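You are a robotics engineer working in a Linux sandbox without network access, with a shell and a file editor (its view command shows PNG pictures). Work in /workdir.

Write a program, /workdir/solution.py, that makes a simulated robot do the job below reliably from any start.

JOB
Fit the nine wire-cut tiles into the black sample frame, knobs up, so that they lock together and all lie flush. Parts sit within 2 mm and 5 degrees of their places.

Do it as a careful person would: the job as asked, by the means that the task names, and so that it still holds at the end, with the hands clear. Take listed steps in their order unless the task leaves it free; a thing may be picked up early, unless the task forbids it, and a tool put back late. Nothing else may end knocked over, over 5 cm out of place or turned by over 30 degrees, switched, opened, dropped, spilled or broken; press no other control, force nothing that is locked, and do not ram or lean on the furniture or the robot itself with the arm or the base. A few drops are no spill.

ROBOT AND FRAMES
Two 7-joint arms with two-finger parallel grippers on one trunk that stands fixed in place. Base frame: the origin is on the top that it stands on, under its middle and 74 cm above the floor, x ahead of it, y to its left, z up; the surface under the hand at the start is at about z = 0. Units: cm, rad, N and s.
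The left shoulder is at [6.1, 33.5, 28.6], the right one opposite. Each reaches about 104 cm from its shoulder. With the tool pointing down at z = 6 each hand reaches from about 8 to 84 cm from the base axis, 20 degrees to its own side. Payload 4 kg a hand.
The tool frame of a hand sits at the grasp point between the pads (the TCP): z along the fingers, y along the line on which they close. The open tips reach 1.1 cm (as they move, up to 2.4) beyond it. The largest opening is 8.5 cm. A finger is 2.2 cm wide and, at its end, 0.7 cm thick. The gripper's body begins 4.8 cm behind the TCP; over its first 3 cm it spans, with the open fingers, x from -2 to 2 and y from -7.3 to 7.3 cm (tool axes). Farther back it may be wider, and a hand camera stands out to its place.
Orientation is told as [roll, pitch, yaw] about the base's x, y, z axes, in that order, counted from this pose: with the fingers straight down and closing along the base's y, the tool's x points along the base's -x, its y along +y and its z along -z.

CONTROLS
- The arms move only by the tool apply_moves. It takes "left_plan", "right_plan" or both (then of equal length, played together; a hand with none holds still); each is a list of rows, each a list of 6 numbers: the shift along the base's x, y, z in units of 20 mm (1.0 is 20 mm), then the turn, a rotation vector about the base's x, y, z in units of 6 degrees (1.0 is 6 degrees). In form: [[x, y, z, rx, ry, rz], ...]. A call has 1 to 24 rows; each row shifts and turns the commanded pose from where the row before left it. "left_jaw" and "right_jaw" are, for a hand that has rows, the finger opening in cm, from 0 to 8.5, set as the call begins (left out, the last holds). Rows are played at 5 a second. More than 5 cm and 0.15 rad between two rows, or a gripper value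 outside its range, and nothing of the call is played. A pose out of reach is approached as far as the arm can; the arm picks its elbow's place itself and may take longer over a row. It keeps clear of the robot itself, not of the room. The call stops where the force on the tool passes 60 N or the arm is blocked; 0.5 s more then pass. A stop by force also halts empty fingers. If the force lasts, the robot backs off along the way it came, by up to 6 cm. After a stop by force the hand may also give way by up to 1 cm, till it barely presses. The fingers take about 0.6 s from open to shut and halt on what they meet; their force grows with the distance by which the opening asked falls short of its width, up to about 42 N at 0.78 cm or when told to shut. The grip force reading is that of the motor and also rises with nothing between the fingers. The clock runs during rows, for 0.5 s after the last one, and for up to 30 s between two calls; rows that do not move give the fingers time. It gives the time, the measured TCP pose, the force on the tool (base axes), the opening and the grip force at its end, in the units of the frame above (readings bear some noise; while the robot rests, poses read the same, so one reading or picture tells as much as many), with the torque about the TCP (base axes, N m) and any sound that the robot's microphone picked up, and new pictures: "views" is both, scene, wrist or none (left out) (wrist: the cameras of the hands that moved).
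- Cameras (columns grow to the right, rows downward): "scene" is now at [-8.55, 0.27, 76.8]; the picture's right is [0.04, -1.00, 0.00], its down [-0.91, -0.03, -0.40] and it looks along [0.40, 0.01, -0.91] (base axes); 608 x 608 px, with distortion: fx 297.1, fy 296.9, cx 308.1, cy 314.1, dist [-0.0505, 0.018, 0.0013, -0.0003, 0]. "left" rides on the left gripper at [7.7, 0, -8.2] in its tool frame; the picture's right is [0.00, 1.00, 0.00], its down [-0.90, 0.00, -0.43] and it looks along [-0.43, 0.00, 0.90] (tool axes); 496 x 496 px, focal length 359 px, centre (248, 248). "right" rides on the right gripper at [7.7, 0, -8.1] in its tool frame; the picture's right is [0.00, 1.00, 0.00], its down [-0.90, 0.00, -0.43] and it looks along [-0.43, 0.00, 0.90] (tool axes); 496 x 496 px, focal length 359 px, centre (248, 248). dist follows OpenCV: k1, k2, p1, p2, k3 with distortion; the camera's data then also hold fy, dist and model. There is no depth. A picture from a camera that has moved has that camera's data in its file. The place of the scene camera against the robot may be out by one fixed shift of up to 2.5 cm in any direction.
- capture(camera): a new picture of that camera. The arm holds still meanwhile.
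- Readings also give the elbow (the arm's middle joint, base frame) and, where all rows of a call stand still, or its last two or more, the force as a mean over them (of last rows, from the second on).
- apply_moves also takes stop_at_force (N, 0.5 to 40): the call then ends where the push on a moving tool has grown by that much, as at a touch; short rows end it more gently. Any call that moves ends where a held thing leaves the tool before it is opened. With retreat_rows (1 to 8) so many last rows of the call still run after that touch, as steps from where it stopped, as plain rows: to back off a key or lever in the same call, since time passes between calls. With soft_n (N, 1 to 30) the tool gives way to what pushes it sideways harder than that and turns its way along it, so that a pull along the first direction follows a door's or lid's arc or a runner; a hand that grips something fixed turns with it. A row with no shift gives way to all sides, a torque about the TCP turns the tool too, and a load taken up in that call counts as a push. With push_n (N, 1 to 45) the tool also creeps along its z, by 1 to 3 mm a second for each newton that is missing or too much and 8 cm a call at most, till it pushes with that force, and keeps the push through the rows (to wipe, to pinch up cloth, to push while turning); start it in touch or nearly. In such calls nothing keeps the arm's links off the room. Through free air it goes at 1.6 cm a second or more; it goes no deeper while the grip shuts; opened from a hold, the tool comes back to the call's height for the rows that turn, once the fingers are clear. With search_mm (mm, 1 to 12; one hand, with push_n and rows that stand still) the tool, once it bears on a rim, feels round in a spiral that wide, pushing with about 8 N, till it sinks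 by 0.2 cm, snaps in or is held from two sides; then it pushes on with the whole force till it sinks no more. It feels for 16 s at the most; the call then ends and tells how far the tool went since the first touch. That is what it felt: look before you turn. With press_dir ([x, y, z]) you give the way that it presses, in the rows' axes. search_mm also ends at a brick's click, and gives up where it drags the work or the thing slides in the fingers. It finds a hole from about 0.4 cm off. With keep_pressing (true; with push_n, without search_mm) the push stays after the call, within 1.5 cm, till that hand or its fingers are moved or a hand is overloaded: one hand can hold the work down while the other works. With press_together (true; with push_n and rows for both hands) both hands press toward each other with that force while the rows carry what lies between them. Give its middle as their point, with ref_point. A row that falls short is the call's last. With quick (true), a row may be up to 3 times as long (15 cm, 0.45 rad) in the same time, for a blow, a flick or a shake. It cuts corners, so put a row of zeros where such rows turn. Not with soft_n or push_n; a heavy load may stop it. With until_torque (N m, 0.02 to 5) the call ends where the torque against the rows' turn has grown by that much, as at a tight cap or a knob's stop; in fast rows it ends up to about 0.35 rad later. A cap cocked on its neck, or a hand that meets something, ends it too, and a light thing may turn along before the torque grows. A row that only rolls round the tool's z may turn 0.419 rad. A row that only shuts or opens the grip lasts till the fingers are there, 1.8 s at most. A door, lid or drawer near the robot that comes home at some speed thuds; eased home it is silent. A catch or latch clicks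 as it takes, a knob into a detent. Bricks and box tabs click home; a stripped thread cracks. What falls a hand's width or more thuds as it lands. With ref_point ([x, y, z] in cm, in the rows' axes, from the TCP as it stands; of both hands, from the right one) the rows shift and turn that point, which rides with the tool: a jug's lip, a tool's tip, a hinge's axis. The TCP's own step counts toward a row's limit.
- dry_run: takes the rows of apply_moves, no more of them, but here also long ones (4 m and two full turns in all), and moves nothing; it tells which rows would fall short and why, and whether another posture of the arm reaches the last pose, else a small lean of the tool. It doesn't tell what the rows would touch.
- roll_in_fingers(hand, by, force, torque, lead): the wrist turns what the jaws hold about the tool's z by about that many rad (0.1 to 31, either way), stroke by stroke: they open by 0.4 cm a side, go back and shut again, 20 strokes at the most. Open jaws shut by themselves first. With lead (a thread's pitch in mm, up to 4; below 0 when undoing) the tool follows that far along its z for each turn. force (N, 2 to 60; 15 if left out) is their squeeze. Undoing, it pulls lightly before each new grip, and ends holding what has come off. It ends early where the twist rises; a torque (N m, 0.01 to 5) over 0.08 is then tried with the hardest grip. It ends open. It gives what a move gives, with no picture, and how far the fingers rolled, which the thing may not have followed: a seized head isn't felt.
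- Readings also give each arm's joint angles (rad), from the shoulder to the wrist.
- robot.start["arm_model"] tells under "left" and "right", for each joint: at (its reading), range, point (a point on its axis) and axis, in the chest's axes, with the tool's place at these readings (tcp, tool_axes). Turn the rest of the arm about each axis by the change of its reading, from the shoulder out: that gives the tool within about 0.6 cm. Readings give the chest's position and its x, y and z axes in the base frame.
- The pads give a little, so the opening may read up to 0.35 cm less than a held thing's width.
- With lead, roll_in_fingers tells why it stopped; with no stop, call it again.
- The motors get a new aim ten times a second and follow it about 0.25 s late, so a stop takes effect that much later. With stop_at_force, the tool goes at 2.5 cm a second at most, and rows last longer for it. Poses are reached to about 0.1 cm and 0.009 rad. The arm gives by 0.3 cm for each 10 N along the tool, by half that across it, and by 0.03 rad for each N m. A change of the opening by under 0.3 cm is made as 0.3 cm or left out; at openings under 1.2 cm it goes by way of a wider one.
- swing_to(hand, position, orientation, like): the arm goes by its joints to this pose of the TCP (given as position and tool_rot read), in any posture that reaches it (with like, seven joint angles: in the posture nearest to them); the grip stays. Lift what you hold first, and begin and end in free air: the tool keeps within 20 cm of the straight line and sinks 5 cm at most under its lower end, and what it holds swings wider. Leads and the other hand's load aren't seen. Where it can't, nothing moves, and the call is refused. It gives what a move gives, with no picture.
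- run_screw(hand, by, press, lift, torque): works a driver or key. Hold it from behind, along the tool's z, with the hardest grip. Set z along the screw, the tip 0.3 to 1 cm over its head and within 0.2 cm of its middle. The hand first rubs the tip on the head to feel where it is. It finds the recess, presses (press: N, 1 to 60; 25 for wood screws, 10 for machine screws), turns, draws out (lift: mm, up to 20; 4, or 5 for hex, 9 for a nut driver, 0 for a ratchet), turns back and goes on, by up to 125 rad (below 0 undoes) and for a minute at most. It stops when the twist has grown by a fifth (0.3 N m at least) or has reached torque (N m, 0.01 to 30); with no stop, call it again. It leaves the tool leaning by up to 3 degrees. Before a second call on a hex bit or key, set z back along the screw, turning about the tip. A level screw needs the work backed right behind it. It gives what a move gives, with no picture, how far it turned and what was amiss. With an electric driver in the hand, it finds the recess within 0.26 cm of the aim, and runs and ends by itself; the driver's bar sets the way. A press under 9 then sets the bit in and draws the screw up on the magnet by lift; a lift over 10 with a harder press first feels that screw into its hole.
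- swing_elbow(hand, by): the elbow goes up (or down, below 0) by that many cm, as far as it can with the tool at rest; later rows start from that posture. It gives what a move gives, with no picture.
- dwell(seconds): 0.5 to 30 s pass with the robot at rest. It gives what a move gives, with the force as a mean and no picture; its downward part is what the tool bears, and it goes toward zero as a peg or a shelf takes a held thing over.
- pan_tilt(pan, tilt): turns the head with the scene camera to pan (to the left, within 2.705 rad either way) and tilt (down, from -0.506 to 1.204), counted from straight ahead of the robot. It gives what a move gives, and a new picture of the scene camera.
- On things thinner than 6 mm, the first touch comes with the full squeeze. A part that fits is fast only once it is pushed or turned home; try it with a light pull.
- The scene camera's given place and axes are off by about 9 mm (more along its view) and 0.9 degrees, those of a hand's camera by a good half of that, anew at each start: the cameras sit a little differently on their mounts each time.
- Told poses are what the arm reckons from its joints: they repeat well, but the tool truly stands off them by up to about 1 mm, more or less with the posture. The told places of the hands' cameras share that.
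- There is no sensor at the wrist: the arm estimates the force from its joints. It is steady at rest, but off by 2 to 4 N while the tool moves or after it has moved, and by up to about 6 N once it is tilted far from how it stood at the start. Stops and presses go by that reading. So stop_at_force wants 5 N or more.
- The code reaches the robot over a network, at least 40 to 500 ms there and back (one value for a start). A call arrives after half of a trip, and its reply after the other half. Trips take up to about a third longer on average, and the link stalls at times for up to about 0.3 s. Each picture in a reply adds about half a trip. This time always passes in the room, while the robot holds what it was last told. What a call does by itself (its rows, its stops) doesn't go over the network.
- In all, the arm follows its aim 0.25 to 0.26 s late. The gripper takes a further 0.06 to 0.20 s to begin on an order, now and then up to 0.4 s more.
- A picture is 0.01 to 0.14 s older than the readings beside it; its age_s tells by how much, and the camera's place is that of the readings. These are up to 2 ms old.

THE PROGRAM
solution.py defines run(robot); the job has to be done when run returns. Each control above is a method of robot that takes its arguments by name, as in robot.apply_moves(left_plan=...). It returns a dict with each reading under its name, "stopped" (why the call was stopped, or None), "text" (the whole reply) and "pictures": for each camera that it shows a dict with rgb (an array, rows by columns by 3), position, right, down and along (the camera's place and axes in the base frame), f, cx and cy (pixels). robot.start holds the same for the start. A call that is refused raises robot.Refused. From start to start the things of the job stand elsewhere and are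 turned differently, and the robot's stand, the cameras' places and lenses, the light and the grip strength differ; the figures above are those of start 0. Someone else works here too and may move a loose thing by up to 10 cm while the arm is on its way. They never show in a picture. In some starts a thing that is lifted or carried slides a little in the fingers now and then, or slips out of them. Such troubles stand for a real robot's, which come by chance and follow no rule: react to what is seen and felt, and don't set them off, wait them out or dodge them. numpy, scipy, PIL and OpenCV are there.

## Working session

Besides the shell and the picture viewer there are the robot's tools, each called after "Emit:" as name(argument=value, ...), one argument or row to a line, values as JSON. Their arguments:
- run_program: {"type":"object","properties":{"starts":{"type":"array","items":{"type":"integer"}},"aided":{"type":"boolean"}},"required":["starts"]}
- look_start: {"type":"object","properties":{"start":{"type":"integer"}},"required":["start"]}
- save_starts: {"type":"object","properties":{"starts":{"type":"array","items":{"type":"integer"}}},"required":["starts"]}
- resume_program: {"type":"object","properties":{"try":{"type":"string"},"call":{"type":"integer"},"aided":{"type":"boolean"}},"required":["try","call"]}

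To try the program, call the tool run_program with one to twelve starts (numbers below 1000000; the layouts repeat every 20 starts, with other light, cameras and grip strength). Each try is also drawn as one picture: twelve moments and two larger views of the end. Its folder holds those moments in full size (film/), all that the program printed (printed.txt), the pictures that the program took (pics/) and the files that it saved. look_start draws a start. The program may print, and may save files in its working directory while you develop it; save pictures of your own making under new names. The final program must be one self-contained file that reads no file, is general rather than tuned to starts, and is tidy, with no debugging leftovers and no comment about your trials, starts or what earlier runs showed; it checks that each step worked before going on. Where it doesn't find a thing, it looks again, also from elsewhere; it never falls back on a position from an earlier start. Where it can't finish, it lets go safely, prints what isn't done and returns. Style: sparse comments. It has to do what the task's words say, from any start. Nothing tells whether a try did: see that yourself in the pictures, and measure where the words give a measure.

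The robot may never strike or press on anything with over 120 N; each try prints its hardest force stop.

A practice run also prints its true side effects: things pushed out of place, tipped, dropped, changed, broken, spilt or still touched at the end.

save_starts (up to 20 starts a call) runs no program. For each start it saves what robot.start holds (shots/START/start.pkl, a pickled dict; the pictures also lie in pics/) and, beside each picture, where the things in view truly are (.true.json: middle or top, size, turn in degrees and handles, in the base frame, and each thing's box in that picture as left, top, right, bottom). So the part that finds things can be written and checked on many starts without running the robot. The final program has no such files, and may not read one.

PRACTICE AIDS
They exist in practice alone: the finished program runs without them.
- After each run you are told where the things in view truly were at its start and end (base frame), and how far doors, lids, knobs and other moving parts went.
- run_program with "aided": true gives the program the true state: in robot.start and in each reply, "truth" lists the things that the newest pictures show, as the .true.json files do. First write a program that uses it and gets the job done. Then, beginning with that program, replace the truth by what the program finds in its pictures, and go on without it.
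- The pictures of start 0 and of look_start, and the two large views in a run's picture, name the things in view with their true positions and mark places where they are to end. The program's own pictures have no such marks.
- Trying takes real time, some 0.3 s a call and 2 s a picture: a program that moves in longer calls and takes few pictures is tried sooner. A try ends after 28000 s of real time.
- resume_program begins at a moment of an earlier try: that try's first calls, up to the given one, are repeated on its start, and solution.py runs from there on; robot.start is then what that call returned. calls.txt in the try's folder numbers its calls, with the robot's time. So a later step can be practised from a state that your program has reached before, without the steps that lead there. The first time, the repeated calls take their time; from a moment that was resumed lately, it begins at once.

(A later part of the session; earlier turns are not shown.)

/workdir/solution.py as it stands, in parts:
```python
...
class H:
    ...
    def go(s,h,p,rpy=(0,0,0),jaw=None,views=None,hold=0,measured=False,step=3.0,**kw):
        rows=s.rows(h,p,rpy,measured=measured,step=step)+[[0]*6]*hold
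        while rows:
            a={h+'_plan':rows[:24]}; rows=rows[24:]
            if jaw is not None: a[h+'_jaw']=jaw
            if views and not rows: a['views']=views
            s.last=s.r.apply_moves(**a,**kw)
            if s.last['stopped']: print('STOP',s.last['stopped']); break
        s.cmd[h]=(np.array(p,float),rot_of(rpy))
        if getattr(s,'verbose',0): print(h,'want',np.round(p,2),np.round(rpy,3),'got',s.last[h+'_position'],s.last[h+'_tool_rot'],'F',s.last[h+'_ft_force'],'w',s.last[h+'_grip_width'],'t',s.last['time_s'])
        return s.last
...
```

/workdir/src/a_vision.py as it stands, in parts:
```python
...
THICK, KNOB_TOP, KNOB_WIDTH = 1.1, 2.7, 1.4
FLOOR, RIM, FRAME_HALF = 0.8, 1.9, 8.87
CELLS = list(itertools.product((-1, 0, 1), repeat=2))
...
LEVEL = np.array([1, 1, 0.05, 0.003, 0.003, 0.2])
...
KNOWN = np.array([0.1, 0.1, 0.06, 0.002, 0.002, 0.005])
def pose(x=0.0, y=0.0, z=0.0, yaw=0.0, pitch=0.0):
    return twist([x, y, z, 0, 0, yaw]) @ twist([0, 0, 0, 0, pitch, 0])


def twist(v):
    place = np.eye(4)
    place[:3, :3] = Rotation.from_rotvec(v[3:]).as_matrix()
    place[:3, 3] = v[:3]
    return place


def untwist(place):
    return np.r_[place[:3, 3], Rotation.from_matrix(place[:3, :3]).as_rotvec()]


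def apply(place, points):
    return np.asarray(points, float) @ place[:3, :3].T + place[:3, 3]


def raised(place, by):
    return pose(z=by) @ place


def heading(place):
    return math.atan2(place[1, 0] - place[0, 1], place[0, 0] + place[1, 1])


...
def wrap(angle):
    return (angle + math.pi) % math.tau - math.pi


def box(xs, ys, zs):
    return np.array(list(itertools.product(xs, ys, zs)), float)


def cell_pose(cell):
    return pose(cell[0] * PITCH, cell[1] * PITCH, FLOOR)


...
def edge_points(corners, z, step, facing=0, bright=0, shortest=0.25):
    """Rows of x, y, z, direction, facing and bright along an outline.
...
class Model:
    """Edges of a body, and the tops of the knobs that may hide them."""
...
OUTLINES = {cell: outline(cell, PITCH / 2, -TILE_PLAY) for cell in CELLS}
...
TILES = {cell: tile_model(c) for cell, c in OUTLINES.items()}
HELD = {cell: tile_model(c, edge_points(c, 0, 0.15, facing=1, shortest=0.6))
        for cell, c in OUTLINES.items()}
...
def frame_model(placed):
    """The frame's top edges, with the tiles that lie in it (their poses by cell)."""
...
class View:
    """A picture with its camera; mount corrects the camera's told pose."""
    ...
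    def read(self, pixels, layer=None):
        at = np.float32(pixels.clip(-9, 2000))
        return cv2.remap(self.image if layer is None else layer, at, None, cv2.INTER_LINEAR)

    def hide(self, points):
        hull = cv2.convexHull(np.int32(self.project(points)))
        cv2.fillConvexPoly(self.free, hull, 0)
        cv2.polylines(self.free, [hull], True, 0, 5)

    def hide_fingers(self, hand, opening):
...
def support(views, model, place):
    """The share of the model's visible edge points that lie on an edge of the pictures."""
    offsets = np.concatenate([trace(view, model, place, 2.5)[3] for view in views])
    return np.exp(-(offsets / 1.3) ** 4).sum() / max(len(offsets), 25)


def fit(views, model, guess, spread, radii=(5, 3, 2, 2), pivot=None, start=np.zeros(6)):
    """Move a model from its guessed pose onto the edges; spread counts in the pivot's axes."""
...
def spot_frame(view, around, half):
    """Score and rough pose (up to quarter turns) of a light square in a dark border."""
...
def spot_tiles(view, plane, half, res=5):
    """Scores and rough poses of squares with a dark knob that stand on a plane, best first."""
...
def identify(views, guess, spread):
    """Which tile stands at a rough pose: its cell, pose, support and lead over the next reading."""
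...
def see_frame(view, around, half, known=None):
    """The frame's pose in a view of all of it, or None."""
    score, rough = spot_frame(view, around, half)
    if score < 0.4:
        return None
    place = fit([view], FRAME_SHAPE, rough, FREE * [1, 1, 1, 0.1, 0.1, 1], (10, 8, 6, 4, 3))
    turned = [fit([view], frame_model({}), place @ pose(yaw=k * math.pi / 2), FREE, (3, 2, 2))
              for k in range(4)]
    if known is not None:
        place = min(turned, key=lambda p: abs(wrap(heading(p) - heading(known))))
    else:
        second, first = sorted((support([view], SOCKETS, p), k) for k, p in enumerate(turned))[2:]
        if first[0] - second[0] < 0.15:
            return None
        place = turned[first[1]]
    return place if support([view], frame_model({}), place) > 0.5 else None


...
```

```bash
cd /workdir && sed -i 's/    if score < 0.4:/    if score < 0.25:/' src/a_vision.py && cat > src/b_arm.py <<'E'


# The robot, in cm and rad.
TIP, WRIST, CAMERA_REACH = 2.36, 31.0, 9.5
NEAREST, FARTHEST = 24.6, 72.5
OPEN = 2.8
STILL = [0.0] * 6


class Trouble(Exception):
    """The job can't go on."""


class Arm:
    def __init__(self, robot, side):
        self.robot, self.side = robot, side
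        self.sign = 1 if side == "left" else -1
        self.shoulder = np.array([6.1, 33.5 * self.sign, 28.6])
        self.mount = None
        self.note(robot.start)
        self.aim = self.pose

    def note(self, reply):
        self.reply = reply
        turn = Rotation.from_euler("xyz", reply[self.side + "_tool_rot"]).as_rotvec()
        self.pose = twist([*reply[self.side + "_position"], *turn])
        self.opening = reply[self.side + "_grip_width"]
        self.last_joint = reply[self.side + "_joint angles"][6]

    def holds(self):
        return abs(self.opening - KNOB_WIDTH) < 0.3

    def stretch(self, place):
        return norm(apply(place, [0, 0, WRIST]) - self.shoulder)

    def neutral(self, place):
        """The heading that leaves the last joint in the middle of its range."""
        x, y, _ = apply(place, [0, 0, WRIST]) - self.shoulder
        return math.atan2(y, x) + self.sign * math.pi

    def wound(self, place):
        return wrap(heading(place) - self.neutral(place))

    def strain(self, place):
        """How awkward a pose is for this arm; infinite where it is out of reach."""
        stretch = self.stretch(place)
        if not NEAREST < stretch < FARTHEST:
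            return math.inf
        camera = apply(place, [-CAMERA_REACH, 0, 0])
        return (max(0, 27 - stretch) * 0.3 + max(0, stretch - 60) * 0.1
                + max(0, abs(self.wound(place)) - 1.9) * 2
                + max(0, 14 - norm(camera[:2])) * 0.2)

    def rows(self, goals, step, turn):
        """Rows through the goals; turns go the way round that the last joint allows."""
        here, rows = self.aim, []
        yaw = self.neutral(here) - self.sign * self.last_joint
        yaw += wrap(heading(here) - yaw)
        for goal in goals:
            by = wrap(heading(goal) - yaw)
            if abs(by) > 0.4 or abs(yaw + by - self.neutral(goal)) > 3.5:
                by = self.neutral(goal) + self.wound(goal) - yaw
            shift = goal[:3, 3] - here[:3, 3]
            lean, new_lean = [untwist(pose(yaw=-heading(p)) @ p)[3:] for p in (here, goal)]
            count = math.ceil(max(norm(shift) / step, (abs(by) + norm(new_lean - lean)) / turn, 1))
            part = np.linspace(0, 1, count + 1)[:, None]
            turns = (Rotation.from_rotvec((yaw + part * by) * [0, 0, 1])
                     * Rotation.from_rotvec(lean + part * (new_lean - lean)))
            rows += [[*(shift / count / 2), *(change / math.radians(6))]
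                     for change in (turns[1:] * turns[:-1].inv()).as_rotvec()]
            here, yaw = goal, yaw + by
        return [[float(v) for v in row] for row in rows]

    def can(self, *goals):
        try:
            reply = self.robot.dry_run(**{self.side + "_plan": self.rows(goals, 40, 1.2)})
        except self.robot.Refused:
            return False
        return "every row is in reach" in reply["text"]

    def move(self, *goals, step=4.0, jaw=None, touch=None, rest=0, look=False):
        """Go through the goals; False if the arm was stopped or fell short."""
        rows = self.rows(goals, step, 0.14) + [STILL] * (2 if look else rest)
        while rows:
            call = {self.side + "_plan": rows[:24], self.side + "_jaw": jaw, "stop_at_force": touch,
                    "views": "wrist" if look and len(rows) <= 24 else None}
            rows = rows[24:]
            self.note(self.robot.apply_moves(**{k: v for k, v in call.items() if v is not None}))
            if self.reply["stopped"] or "out of reach" in self.reply["text"]:
                self.aim = self.pose
                return False
        self.aim = goals[-1] if goals else self.aim
        return True

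    def settle(self, goal):
        """Bring the measured pose onto the goal; returns the command's lead over it."""
        self.move(self.aim @ inv(self.pose) @ goal, step=0.5, touch=10, rest=1)
        for _ in range(4):
            miss = untwist(inv(self.pose) @ goal)
            if norm(miss[:2]) < 0.04 and abs(miss[5]) < 0.006:
                break
            self.move(self.aim @ twist(miss * [0.7, 0.7, 0, 0, 0, 0.7]), rest=1)
        return self.aim @ inv(goal)

    def view(self):
        """The hand camera's picture from where the arm stands."""
        pictures = self.reply["pictures"]
        if self.side not in pictures:
            pictures = self.robot.capture(camera=self.side)["pictures"]
        view = View(pictures[self.side], np.eye(4) if self.mount is None else self.mount)
        view.hide_fingers(self.pose, self.opening)
        return view

    def rise(self, height):
        self.move(raised(self.aim, max(0.0, height - self.aim[2, 3])))
E
cat > src/c_job.py <<'E'


TRAVEL, SURVEY, PARK = 11.0, 20.0, 38.0
PEEK, CARRY = 5.5, 4.1
COMPASS = np.array([[math.cos(a), math.sin(a)] for a in np.arange(16) * math.tau / 16])


def grip(quarter, lean):
    """The hand's pose on a tile's knob, in the tile's axes."""
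    tips = THICK + 0.28 + 1.1 * abs(math.sin(lean))
    return pose(0, 0, tips, quarter * math.pi / 2, lean) @ pose(z=TIP)


def grid(centre, half, step):
    axis = np.arange(-half, half + 0.01, step)
    return np.array(list(itertools.product(axis, axis))) + centre


class Job:
    def __init__(self, robot):
        self.robot = robot
        self.arms = [Arm(robot, "left"), Arm(robot, "right")]
        self.arm = None
        self.frame = None
        self.scene_shift = np.zeros(2)
        self.ground = []
        self.loose, self.placed = {}, {}
        self.ruled_out = set()

    def missing(self):
        return [cell for cell in CELLS if cell not in self.placed]

    def unseen(self):
        return [cell for cell in self.missing() if cell not in self.loose]

    def outside(self, points):
        """How far points lie beyond the patch of bench on which the frame and tiles were found."""
        known = np.vstack([apply(self.frame, box((-9, 9), (-9, 9), (0,)))[:, :2], *self.ground])
        return (points @ COMPASS.T - (known @ COMPASS.T).max(0)).max(-1)

    # Getting about

    def detour(self, start, goal, avoid=()):
        """Poses from start to goal round the robot's own parts and, if it pays, other things."""
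        arm = self.arm
        inner = math.sqrt(max(0, (NEAREST + 1) ** 2 - (start[2, 3] + WRIST - arm.shoulder[2]) ** 2))
        discs = [((0, 0), 17, 30), (arm.shoulder[:2], inner, 60),
                 (arm.shoulder[:2] * [1, -1], 18, 30), *avoid]
        a, b = start[:2, 3], goal[:2, 3]
        vias = grid((a + b) / 2, 24, 1.5)
        vias = np.vstack([(a + b) / 2, vias[norm(vias - arm.shoulder[:2], axis=1) < 68]])
        cost = 5 * np.maximum(0, self.outside(vias) - 4)
        for end in (a, b):
            line = end + (vias - end)[:, None] * np.linspace(0, 1, 30)[:, None]
            toll = sum(weight * np.maximum(0, 1 - norm(line - at, axis=2) / (radius + 1e-6))
                       for at, radius, weight in discs)
            cost += norm(vias - end, axis=1) * (1 + toll.mean(1))
        via = vias[np.argmin(cost - 0.5 * (np.arange(len(vias)) == 0))]
        part = (norm(via - a) + 1e-6) / (norm(via - a) + norm(via - b) + 2e-6)
        between = pose(*via, max(start[2, 3], goal[2, 3]), -heading(goal)) @ goal
        between[:3, 3] = *via, max(start[2, 3], goal[2, 3])
        wound = (1 - part) * arm.wound(start) + part * arm.wound(goal)
        return [between @ inv(between) @ turned(between, arm.neutral(between) + wound), goal]

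    def way_to(self, goal):
        """Poses that take the empty hand to a goal, clear of the things on the bench."""
        start = self.arm.aim
        height = max(TRAVEL, min(SURVEY, max(start[2, 3], goal[2, 3])))
        up = raised(start, max(0, height - start[2, 3]))
        over = raised(goal, max(0, height - goal[2, 3]))
        if norm((goal - start)[:2, 3]) < 3 and abs(wrap(heading(goal) - heading(start))) < 0.4:
            return [goal]
        return [up, *self.detour(up, over), goal]

    def park(self, arm):
        spot = pose(*(arm.shoulder[:2] + [24, 16 * arm.sign]), PARK)
        spot = turned(spot, arm.neutral(spot) + np.clip(arm.wound(arm.aim), -2, 2))
        if arm is self.arm:
            hub = pose(*self.frame[:2, 3], PARK - 8)
            arm.move(*self.way_to(turned(hub, arm.neutral(hub) + arm.wound(spot))), jaw=OPEN)
            self.arm = None
        else:
            arm.rise(PARK - 4)
        arm.move(spot, jaw=OPEN)

    def use(self, arm):
        """Make this the working arm, with the other one parked."""
        if arm is self.arm:
            return
        if self.arm is not None:
            self.park(self.arm)
        self.arm = arm
        hub = pose(*self.frame[:2, 3], PARK - 8)
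        arm.move(turned(hub, arm.neutral(hub) + np.clip(arm.wound(arm.aim), -2, 2)))
        if arm.mount is None:
            self.calibrate(arm)

    def look_at(self, point, height=SURVEY):
        """A view of a point on the bench from the working hand, or None."""
        arm, options = self.arm, []
        for at in grid(point, 15, 3):
            for yaw in np.arange(8) * math.tau / 8:
                c, s = math.cos(yaw), math.sin(yaw)
                ahead, aside = np.array([[c, s], [-s, c]]) @ (point - at)
                if -7 < ahead < 1 and abs(aside) < 0.6 * height:
                    place = pose(*at, height, yaw)
                    crowd = min(norm(at), norm(at - arm.shoulder[:2] * [1, -1]))
                    cost = (arm.strain(place) + 0.1 * abs(aside) + 0.1 * abs(ahead + 3)
                            + 0.3 * max(0, self.outside(at) - 2) + 0.3 * max(0, 22 - crowd)
                            + 0.3 * abs(arm.wound(place) - arm.wound(arm.aim)))
                    options.append((cost, len(options), place))
        for cost, _, place in sorted(options)[:18:3]:
            if cost < math.inf:
                way = self.way_to(place)
                if arm.can(*way) and arm.move(*way, jaw=OPEN, look=True):
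                    return arm.view()
        return None

    # Finding things

    def scene(self):
        if self.arm is not None:
            self.park(self.arm)
        return View(self.robot.capture(camera="scene")["pictures"]["scene"])

    def find_frame(self):
        """Find the frame with the head, then measure it with a hand; returns the head's view."""
        for pan in (None, 0, 0.5, -0.5):
            if pan is not None:
                self.robot.pan_tilt(pan=pan, tilt=1.1)
            view = self.scene()
            score, self.frame = spot_frame(view, (33, 0), 30)
            rough = self.frame[:2, 3]
            if score > 0.25:
                try:
                    self.use(self.arms[0 if rough[1] < 0 else 1])
                except Trouble:
                    continue
                self.scene_shift = self.frame[:2, 3] - rough
                return view
        raise Trouble("the frame was not found")

    def calibrate(self, arm):
        """Look at the frame from several sides, for its pose and the camera's true mounting."""
        first = all(other.mount is None for other in self.arms)
        side = 1 if arm.wound(arm.aim) > 0 else -1
        sightings, centre = [], self.frame[:2, 3]
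        for wound, height in ((1.7, 25), (0.6, 17), (-0.6, 21), (-1.7, 17),
                              (-1.1, 26), (0, 19), (1.1, 22), (2.2, 19)):
            place = pose(*centre, height)
            place = turned(place, arm.neutral(place) + side * wound) @ pose(x=2)
            if not (arm.can(place) and arm.move(place, look=True)):
                continue
            view = arm.view()
            known = sightings[0][1] if sightings else None if first else self.frame
            seen = see_frame(view, centre, 8, known)
            if seen is not None:
                sightings.append((view, seen))
                centre = seen[:2, 3]
            if len(sightings) >= 4:
                mount, frame, misfit = calibrate(sightings)
                log("calibrated", arm.side, untwist(mount), untwist(frame), misfit)
                if misfit < 2:
                    arm.mount, self.frame = mount, frame
                    return
        raise Trouble(f"the {arm.side} hand's camera could not be checked against the frame")

    def record(self, cell, place):
        """Note where a tile is: in its cell, or loose."""
        offset = untwist(inv(self.frame @ cell_pose(cell)) @ place)
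        if norm(offset[:2]) < 0.3 and abs(offset[2]) < 0.3 and norm(offset[3:]) < 0.08:
            self.placed.setdefault(cell, cell_pose(cell))
            self.loose.pop(cell, None)
            return
        if cell not in self.loose or norm(untwist(inv(self.loose[cell]) @ place)) > 0.5:
            self.ruled_out = {option for option in self.ruled_out if option[0] != cell}
            self.ground.append(place[:2, 3])
        self.placed.pop(cell, None)
        self.loose[cell] = place

    def scan(self, view):
        """Note every tile that stands on the bench in a hand's view."""
        below = pose(*self.arm.pose[:2, 3])
        for _, rough in spot_tiles(view, below, 1.2 * self.arm.pose[2, 3])[:8]:
            cell, place, score, lead = identify([view], rough, LEVEL)
            if score > 0.9 and lead > 0.03:
                log("tile", cell, place[:2, 3], math.degrees(heading(place)), score, lead)
                self.record(cell, place)

    def survey(self, scene):
        """Take a closer look at whatever seems to be a tile to the head camera."""
        spots = [(score, place[:2, 3] + self.scene_shift)
                 for score, place in spot_tiles(scene, pose(*self.frame[:2, 3]), 52, 4)]
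        spots = [(score, at) for score, at in spots
                 if abs(apply(inv(self.frame), [*at, 0])).max() > FRAME_HALF + 1
                 and norm(at - self.frame[:2, 3]) < 50]
        self.ground += [at for score, at in spots[:9] if score > 0.5]
        for batch in (spots[:9], spots[9:13]):
            left = [at for _, at in batch]
            while self.unseen():
                left = [at for at in left
                        if all(norm(at - place[:2, 3]) > 4.5 for place in self.loose.values())]
                if not left:
                    break
                arm = self.arm or self.arms[0]
                left.sort(key=lambda at: norm(at - arm.aim[:2, 3])
                          + 100 * (self.looker(at) is not arm))
                self.inspect(left.pop(0))

    def looker(self, point):
        """The arm that has the easier look at a point; the working one if it will do."""
        def unease(arm):
            return abs(norm(point - arm.shoulder[:2]) - 38) - 14 * (arm is self.arm)
        return min(self.arms, key=unease)

    def inspect(self, point, height=SURVEY):
        self.use(self.looker(point))
        view = self.look_at(point, height)
        if view is not None:
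            self.scan(view)
        return view

    def sweep(self):
        """Go over the bench with the hand cameras until every tile is accounted for."""
        points = grid(self.frame[:2, 3], 42, 14)
        points = list(points[(self.outside(points) < 12) & (norm(points, axis=1) > 7)])
        while points and self.unseen():
            arm = self.arm or self.arms[0]
            points.sort(key=lambda at: norm(at - arm.aim[:2, 3]) + 100 * (self.looker(at) is not arm))
            self.inspect(points.pop(0), SURVEY + 4)

    def find_again(self, cell, near):
        """Look for a tile that is not where it was thought to be."""
        self.loose.pop(cell, None)
        self.placed.pop(cell, None)
        self.inspect(near)

    # Choosing what to do

    def options(self):
        """Ways to take a loose tile to its cell, as (cost, cell, arm, quarter, lean), best first."""
        found = []
        for (cell, place), arm, quarter, lean in itertools.product(
                self.loose.items(), self.arms, range(4), (0, 0.17, -0.17, 0.35)):
            if (cell, arm, quarter, lean, True) in self.ruled_out:
                continue
            hold = grip(quarter, lean)
            cost = (self.awkward(arm, place @ hold) + arm.strain(self.frame @ cell_pose(cell) @ hold)
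                    + (2 + 8 * abs(lean) if lean else 0) + 3 * (arm is not self.arm)
                    - 1.0 * (cell == (0, 0)))
            found.append((cost, cell, arm, quarter, lean, True))
        return sorted((o for o in found if o[0] < math.inf), key=lambda o: o[0])

    def awkward(self, arm, hand):
        camera = apply(hand, [-CAMERA_REACH, 0, 0])[:2]
        return arm.strain(hand) + 0.5 * max(0, self.outside(camera) - 4)

    def carry_way(self, cell, hand, hold, target):
        """Poses that lift a tile from a hand's pose and bring it, low and level, over a target."""
        tile = hand @ inv(hold)
        lifted = pose(*tile[:2, 3], max(CARRY, tile[2, 3] + 1.5), heading(tile)) @ hold
        over = raised(target, lifted[2, 3] - hold[2, 3] - target[2, 3]) @ hold
        others = [p for c, p in self.loose.items() if c != cell]
        others += [self.frame @ p for p in self.placed.values()]
        avoid = [(p[:2, 3], 6, 12) for p in others] + [(self.frame[:2, 3], 13, 4)]
        return [raised(hand, lifted[2, 3] - hand[2, 3]), lifted, *self.detour(lifted, over, avoid)]

    def step(self):
        """Carry out the best way there is to bring one tile on; False if there is none."""
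        for _, cell, arm, quarter, lean, direct in self.options():
            self.use(arm)
            hold = grip(quarter, lean)
            target = self.frame @ cell_pose(cell)
            hand = self.loose[cell] @ hold
            approach = self.way_to(hand @ pose(z=PEEK))
            if arm.can(*approach, hand, *self.carry_way(cell, hand, hold, target), target @ hold):
                log("plan", cell, arm.side, quarter, lean, arm.wound(hand), arm.wound(target @ hold))
                held = self.pick(cell, hold, approach)
                if held is not None:
                    self.deliver(cell, held, target)
                return True
            log("ruled out", cell, arm.side, quarter, lean)
            self.ruled_out.add((cell, arm, quarter, lean, direct))
        return False

    # Handling a tile

    def pick(self, cell, hold, approach):
        """Grip a tile by its knob; returns its pose in the hand, or None."""
        arm, place = self.arm, self.loose[cell]
        for _ in range(3):
            arm.move(*approach, jaw=OPEN, look=True)
            seen, there, score, lead = identify([arm.view()], place, LEVEL)
            log("peek", cell, seen, untwist(inv(place) @ there), score, lead)
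            if seen != cell or score < 0.85 or abs(wrap(heading(there) - heading(place))) > 0.3:
                self.find_again(cell, place[:2, 3])
                return None
            shift, place = norm((there - place)[:3, 3]), there
            self.record(cell, place)
            approach = [place @ hold @ pose(z=PEEK)]
            if shift < 0.4:
                break
        hand = place @ hold
        if arm.move(hand @ pose(z=2.5), hand, step=1.0, touch=10):
            arm.move(jaw=0, rest=3)
            arm.move(look=True)
            if arm.holds():
                view = arm.view()
                place = fit([view], TILES[cell], place, LEVEL * [0.2, 0.2, 0.5, 1, 1, 0.2])
                score = support([view], TILES[cell], place)
                log("gripped", arm.opening, untwist(hold @ inv(arm.pose) @ place), score)
                if score > 0.7:
                    return inv(arm.pose) @ place
        log("pick failed", arm.reply["stopped"], arm.opening)
        self.let_go()
        self.find_again(cell, place[:2, 3])
        return None

    def let_go(self):
        arm = self.arm
        arm.move(jaw=OPEN, rest=4)
        arm.move(arm.aim @ pose(z=PEEK + 1), step=2, look=True)

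    def in_hand(self, view, cell, held):
        """The tile's pose in the hand as the view shows it, or None if it isn't there."""
        hand, model = self.arm.pose, HELD[cell]
        guess, pivot = hand @ held, hand @ pose(z=0.6 - TIP)
        place = fit([view], model, guess, np.array([0.03, 0.05, 0.02, 0.005, 0.005, 0.01]), (3, 2, 2), pivot)
        score = support([view], model, place)
        log("held", untwist(inv(pivot) @ place @ inv(guess) @ pivot), score)
        return inv(hand) @ place

    def frame_in(self, view):
        """The frame's pose as this view shows it."""
        model = frame_model(self.placed)
        frame = fit([view], model, self.frame, KNOWN, (4, 3, 2, 2))
        log("frame", untwist(inv(self.frame) @ frame), support([view], model, frame))
        return frame

    def deliver(self, cell, held, target):
        arm = self.arm
        way = self.carry_way(cell, arm.aim, inv(held), target)
        if arm.move(*way, step=2.5) and arm.holds():
            arm.move(raised(target, THICK + 0.7) @ inv(held), step=1.0, touch=10, look=True)
            if arm.holds() and self.insert(cell, held):
                self.let_go()
                self.check(cell, arm.view())
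                return
        log("lost", arm.reply["stopped"], arm.opening)
        raise Trouble("lost")

    def insert(self, cell, held):
        """Line the held tile up with its cell and lower it in; False if it won't go."""
        arm = self.arm
        for attempt in range(5):
            view = arm.view()
            held = self.in_hand(view, cell, held)
            view.hide(apply(arm.pose @ held, box((-3, 3), (-3, 3), (0, THICK))))
            seat = self.frame_in(view) @ cell_pose(cell) @ inv(held)
            lead = arm.settle(raised(seat, THICK + 0.35))
            log("settled", untwist(inv(seat) @ arm.pose))
            arm.move(lead @ raised(seat, -0.08), step=0.2, touch=6)
            log("down", untwist(inv(seat) @ arm.pose), arm.reply["stopped"], arm.reply[arm.side + "_ft_force"])
            if arm.pose[2, 3] < seat[2, 3] + 0.25:
                return True
            arm.move(raised(arm.aim, 0.5), step=0.5, look=True)
        return False

    def check(self, cell, view):
        """See whether a tile lies flush in its cell, and note where."""
        self.loose.pop(cell, None)
        self.placed.pop(cell, None)
        frame = self.frame_in(view)
        seat = frame @ cell_pose(cell)
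        model = Model(edge_points(OUTLINES[cell], THICK, 0.12, bright=1), knobs=[(0, 0, KNOB_TOP)])
        place = fit([view], model, seat, np.array([0.1, 0.1, 0.01, 0.002, 0.002, 0.03]), (3, 2, 2))
        offset, score = untwist(inv(seat) @ place), support([view], model, place)
        log("check", cell, offset, score)
        if score > 0.7 and norm(offset[:2]) < 0.2:
            self.placed[cell] = inv(frame) @ place

    def work(self):
        for arm in self.arms:
            self.park(arm)
        self.survey(self.find_frame())
        for _ in range(30):
            if not self.missing():
                return
            if not self.step():
                if not self.unseen():
                    raise Trouble("no way to reach")
                self.survey(self.scene())
                self.sweep()
                if not self.loose:
                    raise Trouble("not found")


def turned(place, yaw):
    """A pose turned on the spot to a heading."""
    result = pose(yaw=yaw - heading(place)) @ place
    result[:3, 3] = place[:3, 3]
    return result


def run(robot):
    job = Job(robot)
    try:
        job.work()
    except (Trouble, robot.Refused) as trouble:
        print("Not done:", trouble, job.missing())
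    if job.arm is not None:
        job.arm.rise(SURVEY)
E
python3 - <<'E'
s=open('src/c_job.py').read()
s=s.replace("""        between = pose(*via, max(start[2, 3], goal[2, 3]), -heading(goal)) @ goal
        between[:3, 3] = *via, max(start[2, 3], goal[2, 3])
""","""        between = pose(*(via - b), max(0, start[2, 3] - goal[2, 3])) @ goal
""").replace("[between @ inv(between) @ turned(","[turned(")
open('src/c_job.py','w').write(s)
E
cat > dev/log.py <<'E'


def log(*a):
    def f(x):
        if isinstance(x, np.ndarray): return "[" + " ".join(f"{v:.3f}" for v in x.ravel()) + "]"
        return f"{x:.2f}" if isinstance(x, float) else str(x)
    with open("log.txt", "a") as out:
        print(f"#{CALLS[0]}", *map(f, a), file=out)


CALLS = [0]
class Counted:
    def __init__(self, robot): self._r = robot
    def __getattr__(self, k):
        v = getattr(self._r, k)
        if k in ("start", "Refused"): return v
        def call(**kw):
            r = v(**kw); CALLS[0] += 1
            extra = [l for l in r["text"].split("\n") if not l.startswith(("time_s", "left_", "right_", "chest", "head", "every row", "taken")) and "joints allow" not in l]
            if extra: log("   !", k, " | ".join(extra)[:330])
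            return r
        return call
_run = run
def run(robot):
    _run(Counted(robot))
E
cat > dev/build.sh <<'E'
cd /workdir && cat src/a_vision.py src/b_arm.py src/c_job.py dev/log.py > solution.py && python3 -m pyflakes solution.py 2>/dev/null; python3 -c "import solution"; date
E
sh dev/build.sh
```

```text
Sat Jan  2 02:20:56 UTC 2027
```

Emit:
run_program(
  starts=[0],
)

```text
start 0: the program ran to its end; ended at 572 s after 283 calls; force stops 0; side effects: none; picture: runs/006_start0/film.png
truly, at the start (base frame, cm): steel tile middle [51.8, -10.7, 1.4], turned -156.0 degrees; brass tile middle [37.4, 32.7, 1.4], turned 33.0 degrees; steel tile middle [28.7, -19.3, 1.4], turned -179.0 degrees; brass tile middle [46.4, 26.6, 1.4], turned -19.0 degrees; copper tile middle [19.1, -9.2, 1.4], turned -87.0 degrees; brass tile middle [57.0, 15.2, 1.4], turned -95.0 degrees; steel tile middle [49.6, -20.3, 1.4], turned -128.0 degrees; brass tile middle [57.2, -1.6, 1.4], turned -155.0 degrees; steel tile middle [26.1, 24.6, 1.4], turned -125.0 degrees
truly, at the end (base frame, cm): steel tile middle [29.7, 2.1, 2.2], turned -90.0 degrees; brass tile middle [34.2, 2.4, 2.2], turned -90.0 degrees; steel tile middle [38.6, 2.8, 2.2], turned -90.0 degrees; brass tile middle [30.5, -2.0, 2.2], turned -90.0 degrees; copper tile middle [34.5, -1.9, 2.2], turned -90.0 degrees; brass tile middle [38.6, -1.7, 2.2], turned -90.0 degrees; steel tile middle [30.6, -6.0, 2.2], turned -90.0 degrees; brass tile middle [34.9, -6.8, 2.2], turned -90.0 degrees; steel tile middle [39.3, -6.0, 2.2], turned -90.0 degrees
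```

```bash
cd /workdir; cut -c1-200 runs/006_start0/log.txt | head -90
```

```text
#14 calibrated left [-0.546 -0.154 -0.289 -0.002 -0.006 -0.007] [34.519 -1.980 0.000 0.000 0.000 -1.566] 0.51
#16 tile (-1, 1) [28.446 -19.623] -179.24 1.00 0.11
#16 tile (0, 0) [19.167 -9.249] -87.00 1.00 0.10
#18 tile (1, -1) [49.146 -20.335] -127.37 1.00 0.11
#18 tile (-1, -1) [52.325 -10.861] -155.46 1.00 0.08
#18 tile (1, 0) [57.355 -1.066] -155.03 1.00 0.17
#20 tile (0, 1) [57.356 14.819] -94.82 1.00 0.10
#20 tile (0, -1) [46.281 26.138] -19.15 0.98 0.08
#20 tile (1, 0) [57.477 -1.059] -155.03 1.00 0.12
#22 tile (-1, 0) [37.182 33.030] 33.32 1.00 0.12
#22 tile (1, 1) [25.732 24.456] -124.37 1.00 0.08
#22 tile (0, -1) [46.262 26.323] -19.13 1.00 0.10
#23 plan (0, 0) left 3 0 1.33 0.90
#24 peek (0, 0) (0, 0) [-0.037 0.007 0.024 -0.003 0.000 -0.002] 0.96 0.09
#27 gripped 1.41 [-0.037 -0.067 0.013 0.001 -0.002 -0.002] 0.93
#29 held [0.026 0.009 0.019 0.002 -0.004 -0.001] 0.77
#29 frame [0.010 -0.051 -0.036 0.003 -0.000 -0.001] 0.91
#30 settled [0.003 -0.025 1.398 0.001 0.001 -0.002]
#31 down [-0.049 0.040 0.118 0.002 -0.001 -0.003] None [2.9, 0.6, 4.2]
#33 frame [0.016 -0.022 -0.028 0.004 0.000 0.000] 0.94
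#33 check (0, 0) [0.048 0.033 -0.004 0.000 0.000 0.002] 0.78
#34 plan (0, 1) left 2 0 -1.31 -0.74
#35 peek (0, 1) (0, 1) [-0.013 0.008 0.004 0.000 0.002 -0.003] 0.99 0.11
#38 gripped 1.41 [-0.097 0.030 0.045 0.001 0.002 0.006] 0.94
#40 held [0.040 -0.001 -0.007 -0.000 0.001 0.001] 0.96
#40 frame [0.021 0.021 -0.027 -0.000 -0.001 0.000] 0.87
#41 settled [0.002 -0.029 1.465 -0.006 -0.000 -0.004]
#42 down [-0.045 0.020 0.095 -0.003 -0.000 -0.004] None [0.7, -0.4, 3.5]
#44 frame [0.041 0.031 -0.101 0.000 0.000 0.002] 0.80
#44 check (0, 1) [-0.005 -0.008 0.004 0.000 0.001 -0.006] 0.99
#45 plan (0, -1) left 2 0 -0.16 -0.59
#46 peek (0, -1) (0, -1) [0.027 -0.054 0.049 0.000 0.002 0.002] 0.97 0.11
#49 gripped 1.41 [-0.121 0.045 0.003 0.000 0.000 -0.006] 0.94
#51 held [0.003 0.043 0.008 0.000 -0.003 0.005] 0.75
#51 frame [-0.023 0.015 -0.008 -0.001 -0.002 -0.000] 0.98
#52 settled [0.025 -0.002 1.395 0.004 0.002 -0.001]
#53 down [0.033 -0.003 0.075 0.002 0.001 -0.001] None [-1.0, -0.2, 4.3]
#55 frame [-0.010 -0.017 -0.011 -0.002 -0.004 0.000] 0.93
#55 check (0, -1) [-0.066 0.031 0.001 0.000 0.000 -0.002] 0.99
#56 plan (-1, -1) left 2 0 -1.95 -0.65
#57 peek (-1, -1) (-1, -1) [0.021 0.001 0.030 -0.001 0.001 -0.001] 1.00 0.13
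#60 gripped 1.41 [0.107 0.010 -0.027 0.002 0.003 0.000] 0.93
#62 held [0.028 0.012 0.013 0.000 -0.003 0.003] 0.78
#62 frame [-0.066 0.008 0.002 -0.001 -0.000 -0.003] 0.83
#67 settled [0.025 0.010 1.532 0.000 -0.005 0.005]
#68 down [-0.035 -0.013 0.041 0.000 0.003 0.004] None [0.5, -3.0, 0.8]
#70 frame [-0.028 -0.008 -0.005 -0.001 -0.003 -0.000] 0.87
#70 check (-1, -1) [-0.040 0.027 -0.001 0.000 -0.000 0.002] 0.97
#71 plan (1, 0) left 2 0 -2.11 -0.61
#72 peek (1, 0) (1, 0) [0.074 -0.017 -0.062 0.000 0.001 0.000] 0.99 0.16
#75 gripped 1.41 [0.111 -0.241 0.079 -0.001 0.002 -0.005] 0.66
#75 pick failed None 1.41
#79 tile (1, 0) [57.495 -1.272] -155.05 1.00 0.15
#80 plan (1, 0) left 2 0 -2.11 -0.61
#81 peek (1, 0) (1, 0) [-0.008 0.009 0.000 0.000 0.001 0.001] 0.98 0.15
#84 gripped 1.41 [0.068 -0.225 0.047 -0.001 -0.001 -0.009] 0.61
#84 pick failed None 1.41
#88 tile (1, 0) [57.586 -1.492] -155.08 1.00 0.12
#89 plan (1, 0) left 2 0 -2.11 -0.61
#90 peek (1, 0) (1, 0) [-0.032 0.003 0.016 -0.001 0.001 0.000] 0.99 0.14
#93 gripped 1.41 [0.070 -0.195 -0.012 0.001 0.001 -0.020] 0.56
#93 pick failed None 1.41
#97 tile (1, 0) [57.681 -1.614] -154.81 1.00 0.15
#98 plan (1, 0) left 2 0 -2.10 -0.61
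#99 peek (1, 0) (1, 0) [-0.006 0.026 0.012 -0.000 0.002 -0.002] 0.99 0.17
#102 gripped 1.41 [0.156 -0.219 0.013 -0.003 0.002 -0.003] 0.63
#102 pick failed None 1.41
#106 tile (1, 0) [57.756 -1.818] -154.58 1.00 0.13
#107 plan (1, 0) left 2 0 -2.10 -0.61
#108 peek (1, 0) (1, 0) [0.011 0.002 0.015 -0.000 0.001 -0.001] 0.99 0.15
#111 gripped 1.41 [0.154 -0.233 0.088 0.000 0.001 -0.008] 0.67
#111 pick failed None 1.41
#115 tile (1, 0) [57.830 -2.024] -154.37 1.00 0.13
#116 plan (1, 0) left 2 0 -2.09 -0.61
#117 peek (1, 0) (1, 0) [-0.026 0.009 -0.000 -0.000 0.000 -0.001] 0.99 0.17
#120 gripped 1.41 [0.184 -0.231 0.043 -0.002 0.000 -0.007] 0.63
#120 pick failed None 1.41
#124 tile (1, 0) [57.934 -2.224] -154.43 1.00 0.13
#125 plan (1, 0) left 2 0 -2.09 -0.61
#126 peek (1, 0) (1, 0) [-0.005 0.018 0.004 -0.001 0.001 -0.002] 0.99 0.17
#129 gripped 1.41 [0.173 -0.203 0.158 -0.002 0.001 -0.032] 0.58
#129 pick failed None 1.41
#133 tile (1, 0) [58.033 -2.462] -154.58 1.00 0.15
#134 plan (1, 0) left 2 0 -2.09 -0.61
#135 peek (1, 0) (1, 0) [-0.023 0.009 -0.004 -0.001 0.001 -0.002] 0.98 0.15
#138 gripped 1.41 [0.179 -0.430 0.107 -0.000 0.001 -0.026] 0.46
#138 pick failed None 1.41
#142 tile (1, 0) [58.154 -2.806] -154.20 1.00 0.15
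#143 plan (1, 0) left 2 0 -2.08 -0.61
#144 peek (1, 0) (1, 0) [-0.018 0.001 0.023 -0.000 0.000 -0.000] 1.00 0.17
```

View /workdir/runs/006_start0/film.png

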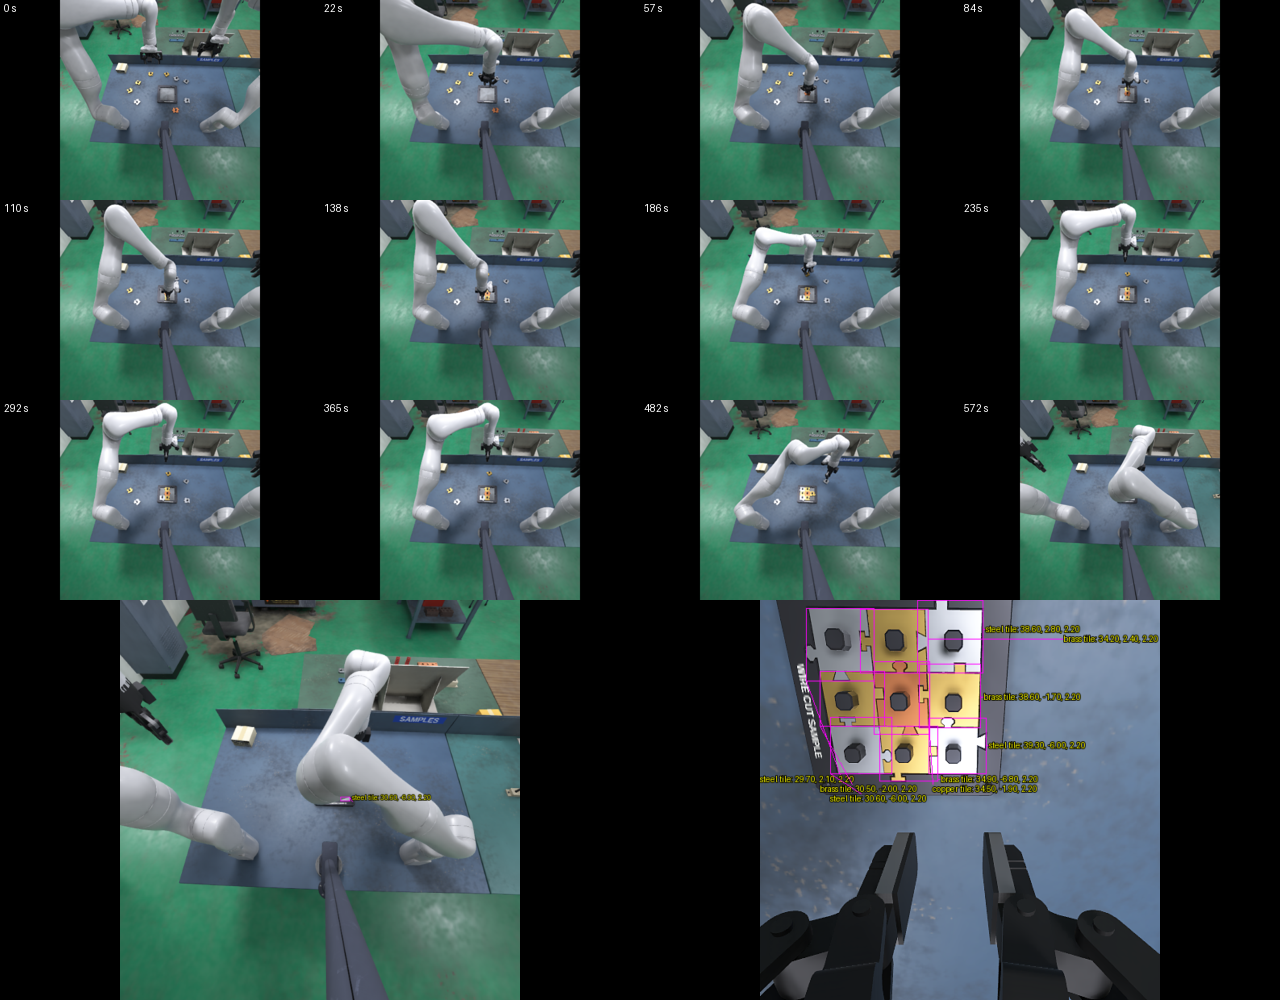

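```bash
cd /workdir && tail -n +150 runs/006_start0/log.txt | grep -v "peek\|settled\| frame" | cut -c1-220 | tail -32; ls runs/006_start0/pics | grep png | tr '\n' ' ' | cut -c1-700; cat runs/006_start0/pics/030_left.json; head -40 runs/006_start0/calls.txt | tail -18 | tr '\n' ';'
```

```text
#238 gripped 1.41 [-0.140 -0.038 0.010 -0.004 -0.001 -0.004] 0.92
#240 held [0.013 0.015 0.003 -0.001 -0.004 -0.001] 0.89
#242    ! apply_moves stopped in row 5 (left hand): the force on the tool changed by as much as was asked; the commanded pose now lies on the row's line, as far along as the tool got
#242 down [0.023 -0.007 1.095 0.001 -0.001 0.002] stopped in row 5 (left hand): the force on the tool changed by as much as was asked; the commanded pose now lies on the row's line, as far along as the tool got [1.5, -0.
#243 held [-0.012 -0.002 0.001 -0.001 -0.003 0.004] 0.92
#249    ! apply_moves stopped in row 8 (left hand): the force on the tool changed by as much as was asked; the commanded pose now lies on the row's line, as far along as the tool got
#249 down [-0.033 0.044 0.139 -0.000 0.003 -0.003] stopped in row 8 (left hand): the force on the tool changed by as much as was asked; the commanded pose now lies on the row's line, as far along as the tool got [2.1, 0.
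#251 check (1, -1) [-0.021 0.045 0.000 -0.000 -0.000 0.001] 1.00
#262 calibrated right [0.284 0.292 0.504 0.004 0.006 0.005] [34.462 -2.043 0.000 -0.000 -0.000 -1.572] 0.66
#263 plan (1, 1) right 0 0 -0.27 0.88
#267 gripped 1.41 [-0.102 -0.125 0.024 -0.001 0.000 -0.007] 0.93
#270 held [0.027 0.001 0.005 -0.001 -0.003 0.004] 0.80
#276    ! apply_moves stopped in row 5 (right hand): the force on the tool changed by as much as was asked; the commanded pose now lies on the row's line, as far along as the tool got
#276 down [0.007 -0.018 1.137 0.001 0.003 -0.001] stopped in row 5 (right hand): the force on the tool changed by as much as was asked; the commanded pose now lies on the row's line, as far along as the tool got [0.1, 0.
#277 held [0.025 -0.018 -0.002 -0.000 -0.001 -0.001] 0.82
#280    ! apply_moves stopped in row 8 (right hand): the force on the tool changed by as much as was asked; the commanded pose now lies on the row's line, as far along as the tool got
#280 down [-0.035 -0.033 0.154 0.001 0.002 0.007] stopped in row 8 (right hand): the force on the tool changed by as much as was asked; the commanded pose now lies on the row's line, as far along as the tool got [0.1, 0.
#282 check (1, 1) [0.007 -0.002 0.002 0.000 -0.000 0.004] 1.00
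000_left.png 000_right.png 000_scene.png 006_scene.png 009_left.png 012_left.png 014_left.png 017_left.png 019_left.png 022_left.png 024_left.png 027_left.png 029_left.png 033_left.png 036_left.png 041_left.png 044_left.png 048_left.png 051_left.png 056_left.png 058_left.png 062_left.png 065_left.png 071_left.png 073_left.png 077_left.png 080_left.png 090_left.png 092_left.png 096_left.png 099_left.png 101_left.png 103_left.png 107_left.png 109_left.png 112_left.png 114_left.png 118_left.png 120_left.png 122_left.png 125_left.png 128_left.png 131_left.png 133_left.png 135_left.png 139_left.png 141_left.png 143_left.png 146_left.png 149_left.png 152_left.png 154_left.png 156_left.png 160_left
23 41.0 s dry_run;24 45.4 s apply_moves;25 48.5 s apply_moves;26 50.0 s apply_moves;27 51.2 s apply_moves;28 54.3 s apply_moves;29 56.1 s apply_moves;30 57.4 s apply_moves;31 59.8 s apply_moves;32 62.0 s apply_moves;33 64.0 s apply_moves;34 64.4 s dry_run;35 68.6 s apply_moves;36 71.7 s apply_moves;37 73.5 s apply_moves;38 74.6 s apply_moves;39 78.3 s apply_moves;40 80.1 s apply_moves;cat: runs/006_start0/pics/030_left.json: No such file or directory
```

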